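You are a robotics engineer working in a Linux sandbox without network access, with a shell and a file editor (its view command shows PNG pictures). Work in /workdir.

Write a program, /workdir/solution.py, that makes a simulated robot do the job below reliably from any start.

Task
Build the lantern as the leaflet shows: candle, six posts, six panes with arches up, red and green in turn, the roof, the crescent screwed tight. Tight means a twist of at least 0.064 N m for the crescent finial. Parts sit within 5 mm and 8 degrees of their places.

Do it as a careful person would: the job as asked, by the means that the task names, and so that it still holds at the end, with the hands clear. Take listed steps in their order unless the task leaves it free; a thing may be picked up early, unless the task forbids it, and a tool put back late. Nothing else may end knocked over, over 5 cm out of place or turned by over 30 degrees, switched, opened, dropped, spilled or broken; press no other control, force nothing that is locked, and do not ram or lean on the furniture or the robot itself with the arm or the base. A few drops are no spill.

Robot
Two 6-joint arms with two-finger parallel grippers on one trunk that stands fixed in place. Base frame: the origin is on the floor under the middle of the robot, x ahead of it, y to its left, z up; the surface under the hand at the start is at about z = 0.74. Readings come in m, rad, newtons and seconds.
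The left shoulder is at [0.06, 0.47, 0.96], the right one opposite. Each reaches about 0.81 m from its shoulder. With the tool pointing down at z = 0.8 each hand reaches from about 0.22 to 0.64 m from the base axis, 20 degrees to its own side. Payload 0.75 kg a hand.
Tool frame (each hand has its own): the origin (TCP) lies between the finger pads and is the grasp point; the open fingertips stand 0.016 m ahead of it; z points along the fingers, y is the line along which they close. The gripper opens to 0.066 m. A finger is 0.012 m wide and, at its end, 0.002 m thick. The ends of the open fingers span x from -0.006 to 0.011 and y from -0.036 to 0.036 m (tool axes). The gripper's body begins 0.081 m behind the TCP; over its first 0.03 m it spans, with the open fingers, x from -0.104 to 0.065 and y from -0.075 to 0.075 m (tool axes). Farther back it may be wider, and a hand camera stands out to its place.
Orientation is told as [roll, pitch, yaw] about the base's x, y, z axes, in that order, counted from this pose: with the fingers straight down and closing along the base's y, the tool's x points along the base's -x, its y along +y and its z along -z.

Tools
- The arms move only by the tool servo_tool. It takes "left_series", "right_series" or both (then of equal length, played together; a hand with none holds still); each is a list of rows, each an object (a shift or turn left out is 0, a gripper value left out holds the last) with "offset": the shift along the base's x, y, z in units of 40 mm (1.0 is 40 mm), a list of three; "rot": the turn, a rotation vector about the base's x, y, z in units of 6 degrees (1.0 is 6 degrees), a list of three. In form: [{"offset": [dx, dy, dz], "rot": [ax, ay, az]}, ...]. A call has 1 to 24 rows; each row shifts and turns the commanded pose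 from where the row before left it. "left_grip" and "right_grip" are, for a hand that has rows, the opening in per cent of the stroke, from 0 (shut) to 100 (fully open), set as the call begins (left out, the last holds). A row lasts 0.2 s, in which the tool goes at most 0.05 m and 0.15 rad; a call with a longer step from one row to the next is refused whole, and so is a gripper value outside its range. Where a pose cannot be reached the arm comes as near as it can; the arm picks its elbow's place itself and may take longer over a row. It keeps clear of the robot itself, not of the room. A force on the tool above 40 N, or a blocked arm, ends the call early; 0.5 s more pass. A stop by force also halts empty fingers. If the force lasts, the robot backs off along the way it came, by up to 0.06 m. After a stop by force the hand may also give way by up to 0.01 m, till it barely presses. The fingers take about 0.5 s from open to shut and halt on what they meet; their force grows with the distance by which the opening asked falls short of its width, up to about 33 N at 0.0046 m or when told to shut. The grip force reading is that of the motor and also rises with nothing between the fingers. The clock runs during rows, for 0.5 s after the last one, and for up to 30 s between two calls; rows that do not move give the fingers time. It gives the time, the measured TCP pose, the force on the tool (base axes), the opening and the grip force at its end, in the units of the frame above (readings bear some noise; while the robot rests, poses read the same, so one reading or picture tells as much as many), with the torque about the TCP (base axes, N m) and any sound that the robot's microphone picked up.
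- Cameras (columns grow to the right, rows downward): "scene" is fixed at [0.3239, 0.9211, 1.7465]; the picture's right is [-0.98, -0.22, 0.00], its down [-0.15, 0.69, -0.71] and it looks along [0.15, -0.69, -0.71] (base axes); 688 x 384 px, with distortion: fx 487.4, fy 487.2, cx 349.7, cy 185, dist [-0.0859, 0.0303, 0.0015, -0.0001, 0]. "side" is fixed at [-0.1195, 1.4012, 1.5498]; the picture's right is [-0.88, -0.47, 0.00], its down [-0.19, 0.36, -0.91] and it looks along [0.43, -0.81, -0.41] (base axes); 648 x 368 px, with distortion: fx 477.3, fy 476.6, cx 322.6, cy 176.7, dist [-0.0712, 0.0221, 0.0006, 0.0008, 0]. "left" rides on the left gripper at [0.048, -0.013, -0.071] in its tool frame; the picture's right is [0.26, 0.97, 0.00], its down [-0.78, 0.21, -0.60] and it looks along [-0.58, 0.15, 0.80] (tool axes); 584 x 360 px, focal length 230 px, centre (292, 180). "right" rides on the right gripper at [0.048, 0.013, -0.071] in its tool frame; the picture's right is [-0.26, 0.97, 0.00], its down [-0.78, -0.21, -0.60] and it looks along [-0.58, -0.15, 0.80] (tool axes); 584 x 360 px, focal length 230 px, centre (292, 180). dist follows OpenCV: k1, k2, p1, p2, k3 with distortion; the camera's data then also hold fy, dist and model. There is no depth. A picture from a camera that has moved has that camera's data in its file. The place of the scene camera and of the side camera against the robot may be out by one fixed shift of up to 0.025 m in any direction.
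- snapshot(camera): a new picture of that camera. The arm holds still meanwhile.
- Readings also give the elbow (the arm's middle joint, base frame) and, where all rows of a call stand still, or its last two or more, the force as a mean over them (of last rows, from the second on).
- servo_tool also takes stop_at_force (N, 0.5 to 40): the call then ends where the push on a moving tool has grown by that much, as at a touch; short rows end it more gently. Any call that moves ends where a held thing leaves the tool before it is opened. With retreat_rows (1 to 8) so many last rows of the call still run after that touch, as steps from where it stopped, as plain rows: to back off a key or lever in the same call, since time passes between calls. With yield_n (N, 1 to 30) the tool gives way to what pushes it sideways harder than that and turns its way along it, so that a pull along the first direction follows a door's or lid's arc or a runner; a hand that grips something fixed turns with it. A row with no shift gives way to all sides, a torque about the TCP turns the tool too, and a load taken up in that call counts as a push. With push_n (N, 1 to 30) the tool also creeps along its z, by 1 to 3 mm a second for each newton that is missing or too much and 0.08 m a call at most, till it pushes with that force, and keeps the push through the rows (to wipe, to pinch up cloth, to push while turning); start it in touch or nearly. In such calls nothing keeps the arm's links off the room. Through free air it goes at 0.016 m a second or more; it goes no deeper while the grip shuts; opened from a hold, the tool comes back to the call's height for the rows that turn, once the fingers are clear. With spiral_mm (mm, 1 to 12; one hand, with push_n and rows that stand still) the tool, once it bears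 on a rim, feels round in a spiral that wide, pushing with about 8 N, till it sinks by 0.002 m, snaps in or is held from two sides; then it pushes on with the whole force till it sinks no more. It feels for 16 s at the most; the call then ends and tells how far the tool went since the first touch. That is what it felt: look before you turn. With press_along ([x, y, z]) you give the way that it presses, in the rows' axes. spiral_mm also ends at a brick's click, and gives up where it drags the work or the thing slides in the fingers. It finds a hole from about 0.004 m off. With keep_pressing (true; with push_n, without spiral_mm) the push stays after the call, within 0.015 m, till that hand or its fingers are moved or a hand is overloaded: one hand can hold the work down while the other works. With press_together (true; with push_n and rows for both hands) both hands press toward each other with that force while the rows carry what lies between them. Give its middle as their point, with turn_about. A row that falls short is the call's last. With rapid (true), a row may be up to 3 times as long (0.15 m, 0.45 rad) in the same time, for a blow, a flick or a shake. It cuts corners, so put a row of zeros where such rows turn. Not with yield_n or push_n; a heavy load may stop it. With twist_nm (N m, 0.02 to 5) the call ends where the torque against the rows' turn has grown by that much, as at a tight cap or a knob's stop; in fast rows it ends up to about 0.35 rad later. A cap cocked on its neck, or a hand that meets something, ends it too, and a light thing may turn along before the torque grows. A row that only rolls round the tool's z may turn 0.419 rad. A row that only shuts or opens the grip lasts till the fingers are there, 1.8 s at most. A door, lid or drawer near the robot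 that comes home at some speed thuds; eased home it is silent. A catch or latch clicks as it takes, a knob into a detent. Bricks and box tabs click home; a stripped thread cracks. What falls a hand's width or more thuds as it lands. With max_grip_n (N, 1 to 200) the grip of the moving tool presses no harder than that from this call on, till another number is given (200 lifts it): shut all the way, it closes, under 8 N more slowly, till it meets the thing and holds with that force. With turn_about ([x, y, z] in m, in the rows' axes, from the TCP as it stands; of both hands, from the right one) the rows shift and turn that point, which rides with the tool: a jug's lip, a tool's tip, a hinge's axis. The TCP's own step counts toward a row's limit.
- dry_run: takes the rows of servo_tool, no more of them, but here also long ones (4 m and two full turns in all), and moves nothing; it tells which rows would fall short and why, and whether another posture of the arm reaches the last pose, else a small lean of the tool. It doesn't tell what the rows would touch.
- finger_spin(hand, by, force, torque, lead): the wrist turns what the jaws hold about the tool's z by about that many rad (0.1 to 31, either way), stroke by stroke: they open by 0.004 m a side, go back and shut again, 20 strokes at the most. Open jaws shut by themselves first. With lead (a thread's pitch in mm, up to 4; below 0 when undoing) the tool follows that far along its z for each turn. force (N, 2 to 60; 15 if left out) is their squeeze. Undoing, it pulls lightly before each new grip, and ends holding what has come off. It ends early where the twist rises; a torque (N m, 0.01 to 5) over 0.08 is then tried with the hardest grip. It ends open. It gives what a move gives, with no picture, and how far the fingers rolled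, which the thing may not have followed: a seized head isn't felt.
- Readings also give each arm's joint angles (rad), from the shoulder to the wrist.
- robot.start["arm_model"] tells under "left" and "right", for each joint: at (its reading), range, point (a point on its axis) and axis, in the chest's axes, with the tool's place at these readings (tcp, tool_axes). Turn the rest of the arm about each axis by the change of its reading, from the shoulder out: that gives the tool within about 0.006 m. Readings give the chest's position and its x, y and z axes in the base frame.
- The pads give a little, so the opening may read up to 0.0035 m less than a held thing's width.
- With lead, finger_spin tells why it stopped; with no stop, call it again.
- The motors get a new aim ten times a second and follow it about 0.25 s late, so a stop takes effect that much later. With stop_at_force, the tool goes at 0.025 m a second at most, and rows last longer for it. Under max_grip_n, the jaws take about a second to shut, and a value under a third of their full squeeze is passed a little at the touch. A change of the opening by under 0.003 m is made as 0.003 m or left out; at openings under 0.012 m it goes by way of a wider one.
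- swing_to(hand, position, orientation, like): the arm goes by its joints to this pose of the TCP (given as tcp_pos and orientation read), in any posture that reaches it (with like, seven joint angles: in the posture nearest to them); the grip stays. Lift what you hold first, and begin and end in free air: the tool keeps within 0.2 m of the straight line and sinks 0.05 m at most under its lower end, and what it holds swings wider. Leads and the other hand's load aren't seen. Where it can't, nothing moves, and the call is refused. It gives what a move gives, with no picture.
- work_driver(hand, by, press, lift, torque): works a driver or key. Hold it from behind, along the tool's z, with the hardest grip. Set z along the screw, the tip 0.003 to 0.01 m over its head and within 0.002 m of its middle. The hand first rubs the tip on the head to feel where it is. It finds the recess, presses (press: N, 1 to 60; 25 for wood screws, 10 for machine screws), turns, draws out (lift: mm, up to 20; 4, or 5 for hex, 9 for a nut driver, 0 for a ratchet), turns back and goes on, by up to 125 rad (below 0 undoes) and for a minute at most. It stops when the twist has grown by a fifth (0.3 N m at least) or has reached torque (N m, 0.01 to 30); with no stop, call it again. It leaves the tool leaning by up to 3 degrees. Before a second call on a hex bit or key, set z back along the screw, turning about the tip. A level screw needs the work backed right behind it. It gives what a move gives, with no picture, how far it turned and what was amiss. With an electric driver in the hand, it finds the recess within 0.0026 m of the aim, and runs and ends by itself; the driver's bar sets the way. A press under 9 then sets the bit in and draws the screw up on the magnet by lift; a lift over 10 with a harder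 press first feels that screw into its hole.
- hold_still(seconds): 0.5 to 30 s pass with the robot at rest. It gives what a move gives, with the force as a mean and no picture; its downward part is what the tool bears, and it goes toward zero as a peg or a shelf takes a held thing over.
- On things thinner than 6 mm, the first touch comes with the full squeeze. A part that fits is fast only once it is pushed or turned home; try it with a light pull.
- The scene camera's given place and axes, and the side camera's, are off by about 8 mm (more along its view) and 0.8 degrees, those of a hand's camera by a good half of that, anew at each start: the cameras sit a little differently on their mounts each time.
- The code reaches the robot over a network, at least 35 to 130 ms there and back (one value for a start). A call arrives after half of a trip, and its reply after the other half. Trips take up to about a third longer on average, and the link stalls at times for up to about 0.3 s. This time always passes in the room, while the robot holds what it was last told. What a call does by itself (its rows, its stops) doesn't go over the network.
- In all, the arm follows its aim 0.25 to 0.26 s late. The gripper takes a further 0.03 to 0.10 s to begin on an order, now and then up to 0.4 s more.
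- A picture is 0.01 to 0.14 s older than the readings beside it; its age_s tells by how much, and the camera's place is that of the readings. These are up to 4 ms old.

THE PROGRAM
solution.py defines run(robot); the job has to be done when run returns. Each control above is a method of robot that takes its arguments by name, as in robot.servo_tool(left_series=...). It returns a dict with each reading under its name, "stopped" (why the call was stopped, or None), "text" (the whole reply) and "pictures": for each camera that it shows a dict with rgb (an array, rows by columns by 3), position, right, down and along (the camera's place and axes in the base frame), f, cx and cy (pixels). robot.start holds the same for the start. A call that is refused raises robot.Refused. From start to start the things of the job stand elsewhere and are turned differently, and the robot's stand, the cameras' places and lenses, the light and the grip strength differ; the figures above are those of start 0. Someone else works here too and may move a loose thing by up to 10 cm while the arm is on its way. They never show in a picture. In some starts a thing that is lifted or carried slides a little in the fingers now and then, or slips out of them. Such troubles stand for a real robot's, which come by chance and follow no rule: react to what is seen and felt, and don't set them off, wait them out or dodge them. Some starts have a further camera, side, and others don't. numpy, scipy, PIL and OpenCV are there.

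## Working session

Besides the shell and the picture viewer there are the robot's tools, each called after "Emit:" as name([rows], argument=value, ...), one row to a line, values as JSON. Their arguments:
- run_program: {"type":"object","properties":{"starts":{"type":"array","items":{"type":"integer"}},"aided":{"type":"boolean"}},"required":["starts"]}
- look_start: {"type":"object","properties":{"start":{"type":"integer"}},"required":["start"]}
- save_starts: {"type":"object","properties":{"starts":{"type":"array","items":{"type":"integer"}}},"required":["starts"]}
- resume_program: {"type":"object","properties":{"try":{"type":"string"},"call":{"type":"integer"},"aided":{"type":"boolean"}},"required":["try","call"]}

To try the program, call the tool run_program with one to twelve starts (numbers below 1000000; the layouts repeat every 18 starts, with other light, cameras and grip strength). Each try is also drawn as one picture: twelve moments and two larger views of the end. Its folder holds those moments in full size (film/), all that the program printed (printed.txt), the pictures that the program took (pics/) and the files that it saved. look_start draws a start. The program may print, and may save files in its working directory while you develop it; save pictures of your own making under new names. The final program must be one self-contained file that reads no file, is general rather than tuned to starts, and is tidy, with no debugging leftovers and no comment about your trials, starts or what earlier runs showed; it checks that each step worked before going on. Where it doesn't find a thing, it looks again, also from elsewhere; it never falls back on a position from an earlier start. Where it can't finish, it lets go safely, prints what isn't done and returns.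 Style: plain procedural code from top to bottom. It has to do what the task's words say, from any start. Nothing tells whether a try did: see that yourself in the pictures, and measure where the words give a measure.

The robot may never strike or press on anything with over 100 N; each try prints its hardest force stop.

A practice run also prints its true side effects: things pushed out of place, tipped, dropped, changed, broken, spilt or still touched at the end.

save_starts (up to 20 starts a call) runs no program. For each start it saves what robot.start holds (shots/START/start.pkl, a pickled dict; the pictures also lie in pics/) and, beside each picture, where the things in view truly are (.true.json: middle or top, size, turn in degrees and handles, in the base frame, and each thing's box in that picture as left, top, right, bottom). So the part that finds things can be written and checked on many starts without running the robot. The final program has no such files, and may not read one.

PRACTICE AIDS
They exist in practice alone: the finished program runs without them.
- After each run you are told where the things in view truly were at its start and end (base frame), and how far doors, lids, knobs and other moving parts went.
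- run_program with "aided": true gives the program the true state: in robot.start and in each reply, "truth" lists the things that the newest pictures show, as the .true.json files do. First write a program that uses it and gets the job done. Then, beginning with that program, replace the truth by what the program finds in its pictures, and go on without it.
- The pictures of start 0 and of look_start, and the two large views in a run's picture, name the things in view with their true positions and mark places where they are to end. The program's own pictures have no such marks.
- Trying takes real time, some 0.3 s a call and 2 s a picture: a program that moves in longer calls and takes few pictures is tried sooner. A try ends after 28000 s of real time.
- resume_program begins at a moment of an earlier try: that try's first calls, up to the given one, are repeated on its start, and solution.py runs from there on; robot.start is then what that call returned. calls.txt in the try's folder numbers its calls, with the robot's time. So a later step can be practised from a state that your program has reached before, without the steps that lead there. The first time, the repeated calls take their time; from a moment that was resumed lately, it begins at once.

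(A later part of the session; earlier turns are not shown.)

```bash
cd /workdir && cat src/80_steps.py
```

```text
# ---------------------------------------------------------------- putting the parts together

# How deep a part sinks into its seat.
RIM = {"candle": WELL_TOP - BASE_FLOOR, "post": SOCKET_TOP - BASE_FLOOR, "roof": 0.012,
       "red pane": SLOT_TOP - BASE_FLOOR, "green pane": SLOT_TOP - BASE_FLOOR}
ROOF_SEAT = shift(z=0.115)
SEATS = {}  # of the parts that are built in
BLUR = 0.0005  # a part's foot that is known no better than this is looked at from elsewhere
# A pane's way in from the side, led by the round sockets: how far before its slot and above the slot's floor.
PANE_ENTRY = [(0.0335, 0.04), (0.0155, 0.036), (0.012, 0.027), (0.0105, 0.021), (0.0095, 0.0175), (0.0065, 0.0172), (0, 0.017)]


def tool_for(name, support, place):
    """The tool's pose that brings what it holds to a place on a support."""
    return where(support) @ place @ inverse(FRAMES[name].local)


def off_seat(name, support, seat):
    """How far a thing is from a seat, along the seat's axes."""
    return (inverse(seat) @ relate(name, support)[0])[:3, 3]


def is_seated(name, support, seat):
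    """Whether a thing, or one of its likenesses, sits in a seat; it cannot truly be lower than that."""
    kind = FRAMES[name].kind
    steps = np.array([to_step(inverse(seat) @ relate(name, support)[0] @ same) for same in SAME_LOOK[kind]])
    if kind in ("post", "candle", "crescent"):
        steps[:, 5] *= 0.1
    step = steps[length(steps[:, 3:]).argmin()]
    note("seat", name, mm(step))
    return length(step[:2]) < 0.0035 and -0.008 < step[2] < 0.0035 and length(step[3:]) < 0.11


def watch(hand, name, support):
    """Looks with both cameras at a thing that a hand works on and at its support, from elsewhere if need be."""
    seen = {*look(hand, support, name), *look(OTHER[hand], support, name)}
    for size in (0.002, 0.006):
        for missing in {name, support} - seen:
            slacken(missing, size)
            seen |= inspect(OTHER[hand], missing, *{name, support} - {missing})
    if {name, support} - seen:
        raise Trouble(f"the {FRAMES[name].kind} cannot be seen over the {support}")


def is_blurred(name, support):
    return np.linalg.eigvalsh(doubt(name, support)[:2, :2]).max() > BLUR ** 2


def look_from_side(name, support, seat, anew=True):
    """Takes the free hand to where it sees a held thing and its support, and leaves the other room to go in and out."""
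    hand, tool = FRAMES[name].parent, tool_for(name, support, seat)
    passage = [part for on_way in (tool, shift(z=0.015) @ tool, tool @ shift(z=-0.03)) for part in hand_parts(on_way, ARMS[hand].opening)]
    note("side", anew, is_blurred(name, support))
    inspect(OTHER[hand], name, support, avoid=[ARMS[OTHER[hand]].joints] * anew, keep_clear=passage)


def bring_over(name, support, seat, place):
    """Carries a held thing to a place over its seat, and the other hand to where it sees both."""
    hand = FRAMES[name].parent
    travel(hand, joints_for(hand, tool_for(name, support, place)))
    slacken(name, 0.0007)
    look(hand, support, name)
    look_from_side(name, support, seat, anew=False)


def hover(name, support, place, tolerance):
    """Holds a thing at a place over its support, as both cameras see it."""
    hand, foot = FRAMES[name].parent, FRAMES[name].local[:3, 3]
    settle(hand, tool_for(name, support, place), foot, 0.003, 0.06)
    watch(hand, name, support)
    line_up(hand, tool_for(name, support, place), foot, tolerance, 3)


def wiggle_down(name, support, seat):
    """Works a snug thing down to its seat by pressing it round in small circles."""
    for index in range(10):
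        if off_seat(name, support, seat)[2] < 0.0015:
            break
        push_to(FRAMES[name].parent, tool_for(name, support, pose(turn(Z * 2 * index) @ (0.0012, 0, -0.002 - 0.0005 * index)) @ seat))
        note("  wiggle", mm(off_seat(name, support, seat)))


def feel_down(name, support, seat):
    """Lowers a thing past the rim of its seat in short steps, lined up anew for each; on the rim it feels round."""
    hand, rim, stalls = FRAMES[name].parent, RIM[FRAMES[name].kind], 0
    while stalls < 7 and (height := off_seat(name, support, seat)[2]) > rim - 0.0025:
        aim = pose(turn(Z * 2.4 * stalls) @ (0.0004 * stalls, 0, height)) @ seat
        line_up(hand, tool_for(name, support, aim), FRAMES[name].local[:3, 3], 0.0005, 2)
        before = mm(off_seat(name, support, seat))
        push_to(hand, tool_for(name, support, shift(z=-0.003 - 0.0005 * stalls) @ aim))
        stalls += off_seat(name, support, seat)[2] > height - 0.001
        note("  feel", stalls, before, mm(off_seat(name, support, seat)))
    return stalls < 7


def is_over(name, support, seat):
    """Whether a held thing hangs upright and plumb over its seat."""
    note("  tilt", np.arccos(min(1, relate(name, support)[0][:3, 2] @ seat[:3, 2])))
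    return length(off_seat(name, support, seat)[:2]) < 0.004 and relate(name, support)[0][:3, 2] @ seat[:3, 2] > np.cos(0.12)


def is_down(name, support, seat):
    """Whether a held thing is far enough into its seat to be let go."""
    miss = off_seat(name, support, seat)
    note("  seen", mm(miss), mm(np.sqrt(np.linalg.eigvalsh(doubt(name, support)[:2, :2]).max())))
    return length(miss[:2]) < 0.0035 and miss[2] < max(0.0045, 0.55 * RIM[FRAMES[name].kind])


def lower_in(name, support, seat):
    """Lowers a thing that hangs just over its seat into it; tells whether it is seen to be there."""
    hand = FRAMES[name].parent
    if feel_down(name, support, seat):
        push_to(hand, tool_for(name, support, shift(z=-0.001) @ seat))
        note("  down", mm(off_seat(name, support, seat)), LINK.reply[hand + "_ft_force"])
    if FRAMES[name].kind == "candle":
        wiggle_down(name, support, seat)
    slacken(name, 0.001)
    watch(hand, name, support)
    if not is_down(name, support, seat) or is_blurred(name, support):
        look_from_side(name, support, seat)
    return is_down(name, support, seat)


def way_in(name, support, seat):
    """The places by which a held thing comes to just over its seat: the far, the near, the watched one and any more."""
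    hand, kind = FRAMES[name].parent, FRAMES[name].kind
    if support != "base" or not kind.endswith("pane"):
        return [shift(z=RIM[kind] + height) @ seat for height in (0.018, 0.012, 0.005)]
    outside = np.sign(seat[:3, 1] @ seat[:3, 3])
    ways = [[seat @ shift(0, side * across, height) for across, height in PANE_ENTRY] for side in (outside, -outside)]
    return min(ways, key=lambda way: 0.4 * (way is ways[1]) + strain(joints_for(hand, tool_for(name, support, way[1]))))


def insert(name, support, seat):
    """Puts a held thing into a seat and lets go of it."""
    hand = FRAMES[name].parent
    far, near, watched, *more = way_in(name, support, seat)
    note("insert", name, hand, joints_for(hand, tool_for(name, support, seat)))
    bring_over(name, support, seat, far)
    for _ in range(4):
        move_straight(hand, tool_for(name, support, near))
        hover(name, support, watched, 0.001)
        if all(settle(hand, tool_for(name, support, place), FRAMES[name].local[:3, 3], 0.0012) < 0.004 for place in more):
            if more:
                watch(hand, name, support)
            if is_blurred(name, support):
                look_from_side(name, support, seat)
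            note("hover", name, mm(off_seat(name, support, seat)))
            if is_over(name, support, seat) and lower_in(name, support, seat):
                return release(name, support, seat)
        relax(hand)
        move_straight(hand, shift(z=max(0.005, watched[2, 3] - relate(name, support)[0][2, 3])) @ where(hand), 0.04)
        slacken(name, 0.001)
    raise Trouble(f"the {FRAMES[name].kind} does not go into its seat")


def expect_in(name, support, seat):
    put(name, support, seat, spread((0.001, 0.001, 0.002), (0.02, 0.02, 0.03)))


def release(name, support, seat):
    """Lets go of a thing in its seat and looks how it stands."""
    hand = FRAMES[name].parent
    relax(hand)
    let_go(hand, ARMS[hand].opening + 0.0013, support)
    expect_in(name, support, seat)
    slacken(support, 0.0005)
    if name not in look(OTHER[hand], support, name) + look(hand, support, name):
        find(name)


def sits_right(name, seat):
    """Whether a part sits in its seat in the base; if it does not seem to, a fresh look decides."""
    if FRAMES[name].parent == "base" and not is_seated(name, "base", seat):
        expect_in(name, "base", seat)
        find(name)
    return FRAMES[name].parent == "base" and is_seated(name, "base", seat)


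def spare_parts(kind):
    """The parts of a kind that are not built in, first those that have left their rack; if one is held, only that one."""
    names = sorted((name for name, frame in FRAMES.items() if frame.kind == kind and name not in SEATS), key=is_at_home)
    return [name for name in names if FRAMES[name].parent in HANDS] or names


def install(kind, seat):
    """Puts a candle, post, pane or roof into its seat in the base."""
    name = spare_parts(kind)[0]
    if FRAMES[name].parent in ("mat", "base") and is_seated(name, "base", seat):  # it has fallen into place
        expect_in(name, "base", seat)
    else:
        name, goal = get_hold(spare_parts(kind), [where("base") @ seat])
        insert(name, "base", inverse(where("base")) @ goal)
    if not sits_right(name, seat):
        raise Trouble(f"the {kind} does not sit right")
    SEATS[name] = seat


def loose_parts():
    """Looks the lantern over with both hands; returns the kinds and seats of the parts that have left them."""
    for name in SEATS:
        slacken(name, 0.0005)
    for hand in HANDS:
        if inspect(hand, "base", *list(SEATS)[-3:]):
            look(hand, *SEATS)
    loose = [name for name, seat in SEATS.items() if not sits_right(name, seat)]
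    return [(FRAMES[name].kind, SEATS.pop(name)) for name in loose]


# ---------------------------------------------------------------- making room


def site_cost(spot):
    """How ill a spot on the mat suits the lantern: the left hand is to come straight down on its top."""
    left, right = (length(apply(where("mat"), spot)[:2] - SHOULDER[hand][:2]) for hand in HANDS)
    reach = 5 * max(0, 0.45 - left) + 5 * max(0, left - 0.505) + 15 * max(0, left - 0.53)
    return reach + right + 2 * max(0, 0.085 - within_mat(spot))


def drag_grip(place):
    """The hand, grip and width with which to draw the base to a place, if any; an arm pulls hardest toward its shoulder."""
    rooms, options = {hand: surroundings(hand, ["base", OTHER[hand]]) for hand in HANDS}, []
    for hand, grip, same in product(HANDS, GRIPS["base"], SAME_LOOK["base"]):
        start, end = (frame @ same @ grip.tool for frame in (where("base"), where("mat") @ place))
        way = unit((end - start)[:3, 3])
        cost = (tool_cost(hand, start, 0.01) + tool_cost(hand, end, 0.01) - way @ unit((start - where("base"))[:3, 3])
                + 6 * abs(np.cross(start[:3, 3] - SHOULDER[hand], way)[2]))
        options.append((cost, hand, same @ grip.tool, grip.width, (start, end)))
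    return next(((hand, grip, width) for cost, hand, grip, width, ends in sorted(options, key=lambda option: option[0])
                 if cost < 8 and all(has_room(hand, tool, width, rooms[hand]) for tool in ends)), None)


def building_place():
    """The best pose on the mat that the base can be drawn to; None if it is hardly better than where it is."""
    here, room = FRAMES["base"].local, on_mat("base", "crescent")
    margin, enough = min(0.008, gap([(SHAPES["base"], here)], room)), site_cost(here[:3, 3]) - 0.07
    spots = [spot for spot in CELLS[::2, ::2].reshape(-1, 3) if within_mat(spot) > 0.058 and site_cost(spot) < enough]
    places = (pose(spot, here[:3, :3]) @ spin(Z, yaw) for spot in sorted(spots, key=site_cost) for yaw in (0, 0.15, -0.15, 0.3, -0.3, 0.45, -0.45))
    clear = (place for place in places if all(gap([(SHAPES["base"], on_way)], room) > margin for on_way in way_to(place)[::-1]))
    return next(filter(drag_grip, clear), None)


def way_to(place, spacing=0.02):
    """The base's poses on the mat, on its straight way to a place."""
    here = FRAMES["base"].local
    step = to_step(inverse(here) @ place)
    count = 3 + int(length(step[:3]) / spacing)
    return [here @ from_step(step * index / count) for index in range(1, count + 1)]


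def free_places(name, hand, attitude=UPRIGHT, keep_clear=()):
    """Poses in which a thing can rest on the mat near a hand, well away from other things and some more points."""
    shape, shoulder = shape_of(name), apply(inverse(where("mat")), SHOULDER[hand])
    taken = np.vstack([on_mat(name).cloud, *keep_clear])[:, :2]
    spots = [spot for spot in CELLS[::7, ::7].reshape(-1, 3) if within_mat(spot) > shape.radius + 0.005]
    spots.sort(key=lambda spot: max(length((spot - shoulder)[:2]), 0.45) - 4 * min(length(taken - spot[:2]).min() - shape.radius, 0.07))
    return [where("mat") @ resting(shape, yaw @ attitude, spot) for spot in spots[:3] for yaw in YAWS[::2]]


def set_down(name, places):
    """Puts a thing at one of some places on the mat."""
    goal = get_hold([name], places)[1]
    hand, grip = FRAMES[name].parent, inverse(FRAMES[name].local)
    travel(hand, joints_for(hand, shift(z=0.025) @ goal @ grip))
    move_straight(hand, shift(z=0.008) @ goal @ grip)
    push_to(hand, shift(z=-0.001) @ goal @ grip)
    relax(hand)
    let_go(hand, ARMS[hand].opening + 0.0013, "mat")
    put_on_mat(name, inverse(where("mat")) @ goal, 0.003)
    find(name)


def leave_base(hand):
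    relax(hand)
    let_go(hand, GRIPS["base"][0].width, "mat")
    loosen("mat", spread((0, 0, 0.001), 0))
    local = FRAMES["base"].local
    put_on_mat("base", resting(SHAPES["base"], spin(Z, heading(local[:3, 0])), local[:3, 3]), 0.004)


def draw_base(place):
    """Draws the base over the mat by one of its slots, each joint's command ahead of it by as much as it lags."""
    if not (choice := drag_grip(place)):
        raise Trouble("no grip on the base is within reach")
    hand, grip, width = choice
    note("base grip", hand, joints_for(hand, where("base") @ grip))
    stages = way_to(place, 0.012)
    take(hand, "base", grip, width)
    relax(hand)
    arm, sag = ARMS[hand], ARMS[hand].sag
    try:
        for stage in stages + [place]:
            goal = shift(z=0.001) @ where("mat") @ stage @ inverse(FRAMES["base"].local)
            push_to(hand, goal, 0.04)
            arm.sag = arm.sag + 0.7 * (arm.sent - arm.joints)
            note("drawn", mm((goal - where(hand))[:3, 3]), mm(ARMS[hand].sag - sag), LINK.reply[hand + "_ft_force"])
    finally:
        arm.sag = sag
    leave_base(hand)
    look(hand, "base")


def lies_among(name, clouds):
    """Whether a thing lies among some points on the mat, or may do so because its place is not known."""
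    shape = shape_of(name)
    return (FRAMES[name].parent != "mat"
            or length((np.vstack(clouds) - apply(FRAMES[name].local, shape.centre))[:, :2]).min() < shape.radius + 0.004)


def move_base():
    """Brings the base to where both hands can work on it; the crescent is first put out of its way."""
    for _ in range(4):
        find("base")
        place = building_place()
        note("base at", [round(length(where("base")[:2, 3] - SHOULDER[h][:2]), 3) for h in HANDS])
        if place is None:
            return
        note("building place", mm((where("mat") @ place)[:3, 3]), [round(length((where("mat") @ place)[:2, 3] - SHOULDER[h][:2]), 3) for h in HANDS])
        swept = [apply(on_way, SHAPES["base"].cloud) for on_way in way_to(place)]
        if FRAMES["crescent"].parent not in HANDS and lies_among("crescent", swept):
            find("crescent")
        if FRAMES["crescent"].parent in HANDS or lies_among("crescent", swept):
            hand, attitude = ("left", UPRIGHT) if where("crescent")[2, 2] > 0.9 else ("right", TOPPLED)
            set_down("crescent", free_places("crescent", hand, attitude, swept))
            find("base")
        draw_base(place)
    find("base")
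```

```bash
cd /workdir && cat src/85_screw.py src/90_run.py
```

```text
# ---------------------------------------------------------------- screwing the crescent on

PITCH = 0.001
NUT_SEAT = KNOB_TOP + 0.002  # where the pictures show the foot of a nut that is right down
THREAD_TOP = 0.007  # a nut lower than this has the stud in its hole
NEARLY_DOWN = 0.0018
MOON_OPENING = 0.046  # open fingers pass round the moon
STROKE_END = 2.7  # the wrist's angle at the end of a stroke
TIGHT = 0.22  # N m at the wrist's motor: the twist asked for, the joint's friction and the reading's noise, with room to spare


def on_stud(height):
    """The crescent's pose on the roof, turned as it is now, with its nut so high above its seat."""
    return shift(z=NUT_SEAT + height) @ spin(Z, heading(relate("crescent", "roof")[0][:3, 0]))


def nut_height():
    return relate("crescent", "roof")[0][2, 3] - NUT_SEAT


def screwing_hand():
    """The hand that can come straight down on the lantern's top."""
    tool = where("roof") @ shift(z=STUD_TOP + 0.015) @ SCREW_GRIP.tool
    hand = max(HANDS, key=lambda hand: joints_for(hand, tool)[2])
    if joints_for(hand, tool)[2] < LOWEST_JOINTS[2]:
        raise Trouble("the lantern's top is out of reach")
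    return hand


def get_moon(hand):
    """Gets the crescent's moon between a hand's fingers, with the nut's axis along them."""
    moon, nut = ([(grip.cost, grip, None) for grip in GRIPS["crescent"] if grip.width == width] for width in (SCREW_GRIP.width, 2 * NUT_RADIUS))
    if FRAMES["crescent"].parent not in HANDS:
        find("crescent")
        endings = {hand: moon, OTHER[hand]: []}
        if choose_grip("crescent", endings, -MARGIN)[0] == np.inf:  # no grip where it lies leads on to the moon
            set_down("crescent", free_places("crescent", OTHER[hand]) + free_places("crescent", OTHER[hand], TOPPLED))
        pick_up("crescent", endings)
    for _ in range(6):
        local = FRAMES["crescent"].local
        if FRAMES["crescent"].parent != hand:
            hand_over("crescent", moon)
        elif ARMS[hand].opening < 0.005 and local[2, 2] < -np.cos(0.07) and length(local[:2, 3]) < 0.005:
            return
        else:
            hand_over("crescent", [option for option in nut if any(second_grips("crescent", option[1].tool, option[1].width, moon[:1]))])
    raise Trouble("the crescent does not come straight into the fingers")


def roll(hand, angle):
    """Turns the wrist about the fingers; the other joints keep their commands."""
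    arm, count = ARMS[hand], 1 + int(abs(angle) / 0.145)
    step = np.eye(6)[5] * angle / count
    arm.sent = arm.sent + count * step
    servo(hand, [row for _ in range(count) for row in rows_to(hand, arm.aim + step)] + [{}])


def twist(hand):
    """The torque with which the wrist turns clockwise."""
    return np.dot(LINK.reply[hand + "_moment"], -where(hand)[:3, 2])


def leave_moon(hand, height):
    """Opens the fingers on a crescent that sits on the stud."""
    place = on_stud(height)
    set_grip(hand, MOON_OPENING)
    relax(hand)
    put("crescent", "roof", place, spread((0.0003, 0.0003, 0.0007), (0.01, 0.01, 0.08)))
    loosen("roof", spread((0.001, 0.001, 0.0003), (0.003, 0.003, 0.04)))


def start_thread():
    """Sets the crescent on the stud and gives it its first half turn."""
    hand = screwing_hand()
    get_moon(hand)
    seat = on_stud(0) @ spin(Z, joints_for(hand, tool_for("crescent", "roof", on_stud(0)))[5] - STROKE_END + np.pi)
    ARMS[hand].palm = "turning palm"
    bring_over("crescent", "roof", seat, shift(z=0.028) @ seat)
    for _ in range(5):
        move_straight(hand, tool_for("crescent", "roof", on_stud(0.02)))
        hover("crescent", "roof", on_stud(0.014), 0.0005)
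        note("hover", mm(off_seat("crescent", "roof", on_stud(0))))
        for height in (0.007, 0.0):
            push_to(hand, tool_for("crescent", "roof", on_stud(height)))
        slacken("crescent", 0.001)
        watch(hand, "crescent", "roof")
        note("down", mm(off_seat("crescent", "roof", on_stud(0))))
        if nut_height() < THREAD_TOP and length(off_seat("crescent", "roof", on_stud(0))[:2]) < 0.0025:
            break
        relax(hand)
        move_straight(hand, shift(z=0.014) @ where(hand), 0.04)
    else:
        raise Trouble("the crescent does not go onto the stud")
    height = nut_height()
    roll(hand, np.pi)
    leave_moon(hand, height - PITCH / 2)


def take_moon(hand):
    """Turns an open hand back and closes it on the moon of the crescent on the stud."""
    arm = ARMS[hand]
    grip = min((same @ SCREW_GRIP.tool for same in SAME_LOOK["crescent"]),
               key=lambda grip: wrap(joints_for(hand, where("crescent") @ grip)[5] + STROKE_END - np.pi))
    goal = joints_for(hand, where("crescent") @ grip)
    if length((where("crescent") @ grip - where(hand))[:3, 3]) > 0.008:
        travel(hand, goal, MOON_OPENING)
    else:
        roll(hand, goal[5] - arm.joints[5])
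    watch(hand, "crescent", "roof")
    move_straight(hand, where("crescent") @ grip)
    line_up(hand, where("crescent") @ grip, np.zeros(3), 0.0007, 2)
    note("moon", mm(nut_height()), mm(to_step(inverse(grip) @ relate(hand, "crescent")[0])), "roof", roof_turn())
    for _ in range(3):
        set_grip(hand, 0)
        if 0.0007 < arm.opening < 0.004:
            return
        higher = 0.003 if arm.opening > 0.0007 else -0.003
        note("  regrip", mm(arm.opening))
        set_grip(hand, 0.016)
        move_straight(hand, shift(z=higher) @ where(hand))
    set_grip(hand, MOON_OPENING)
    raise Trouble(f"the {hand} hand missed the moon")


def turn_moon(hand, angle):
    """Turns the crescent clockwise."""
    before = ARMS[hand].joints[5]
    roll(hand, angle)
    turned = ARMS[hand].joints[5] - before
    FRAMES["crescent"].local = FRAMES["crescent"].local @ spin(Z, -turned) @ shift(z=-PITCH * turned / (2 * np.pi))


def roof_turn():
    """How far the roof is turned anticlockwise from its seat."""
    return wrap(heading(relate("roof", "base")[0][:3, 0]), np.pi / 3)


def tighten():
    """Screws the crescent down, half a turn at a time and slowly at the end, till the twist is there."""
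    hand = screwing_hand()
    ARMS[hand].palm = "turning palm"
    for _ in range(20):
        take_moon(hand)
        relax(hand)
        push_to(hand, shift(z=-0.004) @ where(hand))
        while ARMS[hand].joints[5] < STROKE_END - 0.05 and twist(hand) < TIGHT:
            step = 0.05 if twist(hand) > TIGHT / 2 else 0.16 if nut_height() < NEARLY_DOWN else 1.1
            turn_moon(hand, min(step, STROKE_END - ARMS[hand].joints[5]))
            note("  turn", ARMS[hand].joints[5], twist(hand), mm(ARMS[hand].opening))
        tight = twist(hand) >= TIGHT
        leave_moon(hand, max(nut_height(), -0.0005))
        if tight:
            watch(hand, "crescent", "roof")
            note("tight", mm(nut_height()), roof_turn())
            if nut_height() < NEARLY_DOWN:
                return
    raise Trouble("the crescent does not come tight")


def straighten_roof():
    """Tightening drags the roof round on its posts; a far smaller twist turns it back."""
    hand = screwing_hand()
    for _ in range(3):
        look(OTHER[hand], "base", "roof")
        if abs(roof_turn()) < 0.05:
            return
        take_moon(hand)
        relax(hand)
        back, before = roof_turn(), heading(on_stud(0)[:3, 0])
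        roll(hand, back)
        note("  back", back, twist(hand))
        FRAMES["roof"].local = FRAMES["roof"].local @ spin(Z, -back)
        leave_moon(hand, nut_height())
        watch(hand, "crescent", "roof")
        note("straightened", roof_turn(), wrap(heading(on_stud(0)[:3, 0]) - before))
        if wrap(heading(on_stud(0)[:3, 0]) - before) > 0.06:
            tighten()


# ---------------------------------------------------------------- the job


def lose(hand, name):
    """Draws a hand away from what has slipped out of it, which may still stand right below."""
    below = relate(name, "mat")[0]
    below[2, 3] = min(below[2, 3], SOCKET_TOP)
    put(name, "mat", below, np.zeros(6))
    attach(name, None)
    move_straight(hand, where(hand) @ shift(z=-REACH_IN), 0.05)


def recover():
    """After trouble: finds out what the hands still hold, lets go of what they should not, and finds what has moved."""
    for hand, arm in ARMS.items():
        name = held_by(hand)
        arm.palm = "palm"
        with suppress(Trouble):
            relax(hand)
            if name == "base":
                leave_base(hand)
            elif name:
                set_grip(hand, 0)
                if arm.opening < 0.0007:
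                    note("LOST", name)
                    lose(hand, name)
                else:
                    slacken(name, 0.002)
                    find_held(name)
            elif arm.opening < 0.04:
                let_go(hand, arm.opening)
    if BELIEF.tints:
        for name in [name for name, frame in FRAMES.items() if frame.kind and frame.parent is None] + ["base"]:
            with suppress(Trouble):
                find(name)


def attempt(step, *arguments):
    """Does a step, and tries it again after trouble; a search in vain counts for several tries."""
    tries = 7
    while True:
        try:
            return step(*arguments)
        except (Trouble, LINK.robot.Refused) as trouble:
            note("TROUBLE", step.__name__, trouble)
            tries -= 4 if isinstance(trouble, Missing) else 1
            recover()
            if tries <= 0:
                raise


def farthest_first(seats, hand):
    return sorted(range(6), key=lambda index: -length((where("base") @ seats(index))[:3, 3] - SHOULDER[hand]))


def build():
    attempt(survey)
    checkpoint("survey")
    attempt(install, "candle", shift(z=BASE_FLOOR))
    checkpoint("candle")
    attempt(move_base)
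    checkpoint("base")
    for index in farthest_first(socket_pose, "left"):
        attempt(install, "post", socket_pose(index))
    checkpoint("posts")
    first = farthest_first(socket_pose, "right")[0]
    for step, kind in zip((-1, 0, 1, -2, -3, 2), 3 * ("red pane", "green pane")):
        attempt(install, kind, slot_pose(first + step))
    checkpoint("panes")
    for kind, seat in attempt(loose_parts):
        attempt(install, kind, seat)
    attempt(install, "roof", ROOF_SEAT)
    checkpoint("roof")
    attempt(start_thread)
    checkpoint("started")
    attempt(tighten)
    checkpoint("tight")
    attempt(straighten_roof)
    for arm in ARMS.values():
        arm.palm = "palm"
    if attempt(loose_parts):
        raise Trouble("not all parts have stayed in their seats")
    SEATS["crescent"] = relate("crescent", "base")[0]


def put_away(name):
    """Puts a held part back into its rack, or else down on a free spot of the mat."""
    support, seat = FRAMES[name].home
    if support in ("post rack", "pane rack"):
        find(support)
        insert(name, support, inverse(where(support)) @ get_hold([name], [where(support) @ seat])[1])
    else:
        set_down(name, free_places(name, "left") + free_places(name, "right"))


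def run(robot):
    connect(robot)
    add_things()
    SEATS.clear()
    try:
        build()
        print("The lantern is built.")
    except (Trouble, robot.Refused) as trouble:
        missing = [name for name, frame in FRAMES.items() if frame.kind in GRIPS and name not in ("base", *SEATS)]
        print(f"The lantern is not finished: {trouble}. Not built in: {', '.join(missing)}.")
    for hand in HANDS:
        with suppress(Trouble, robot.Refused):
            if held_by(hand):
                attempt(put_away, held_by(hand))
    for hand in HANDS:
        with suppress(Trouble, robot.Refused):
            park(hand)
```

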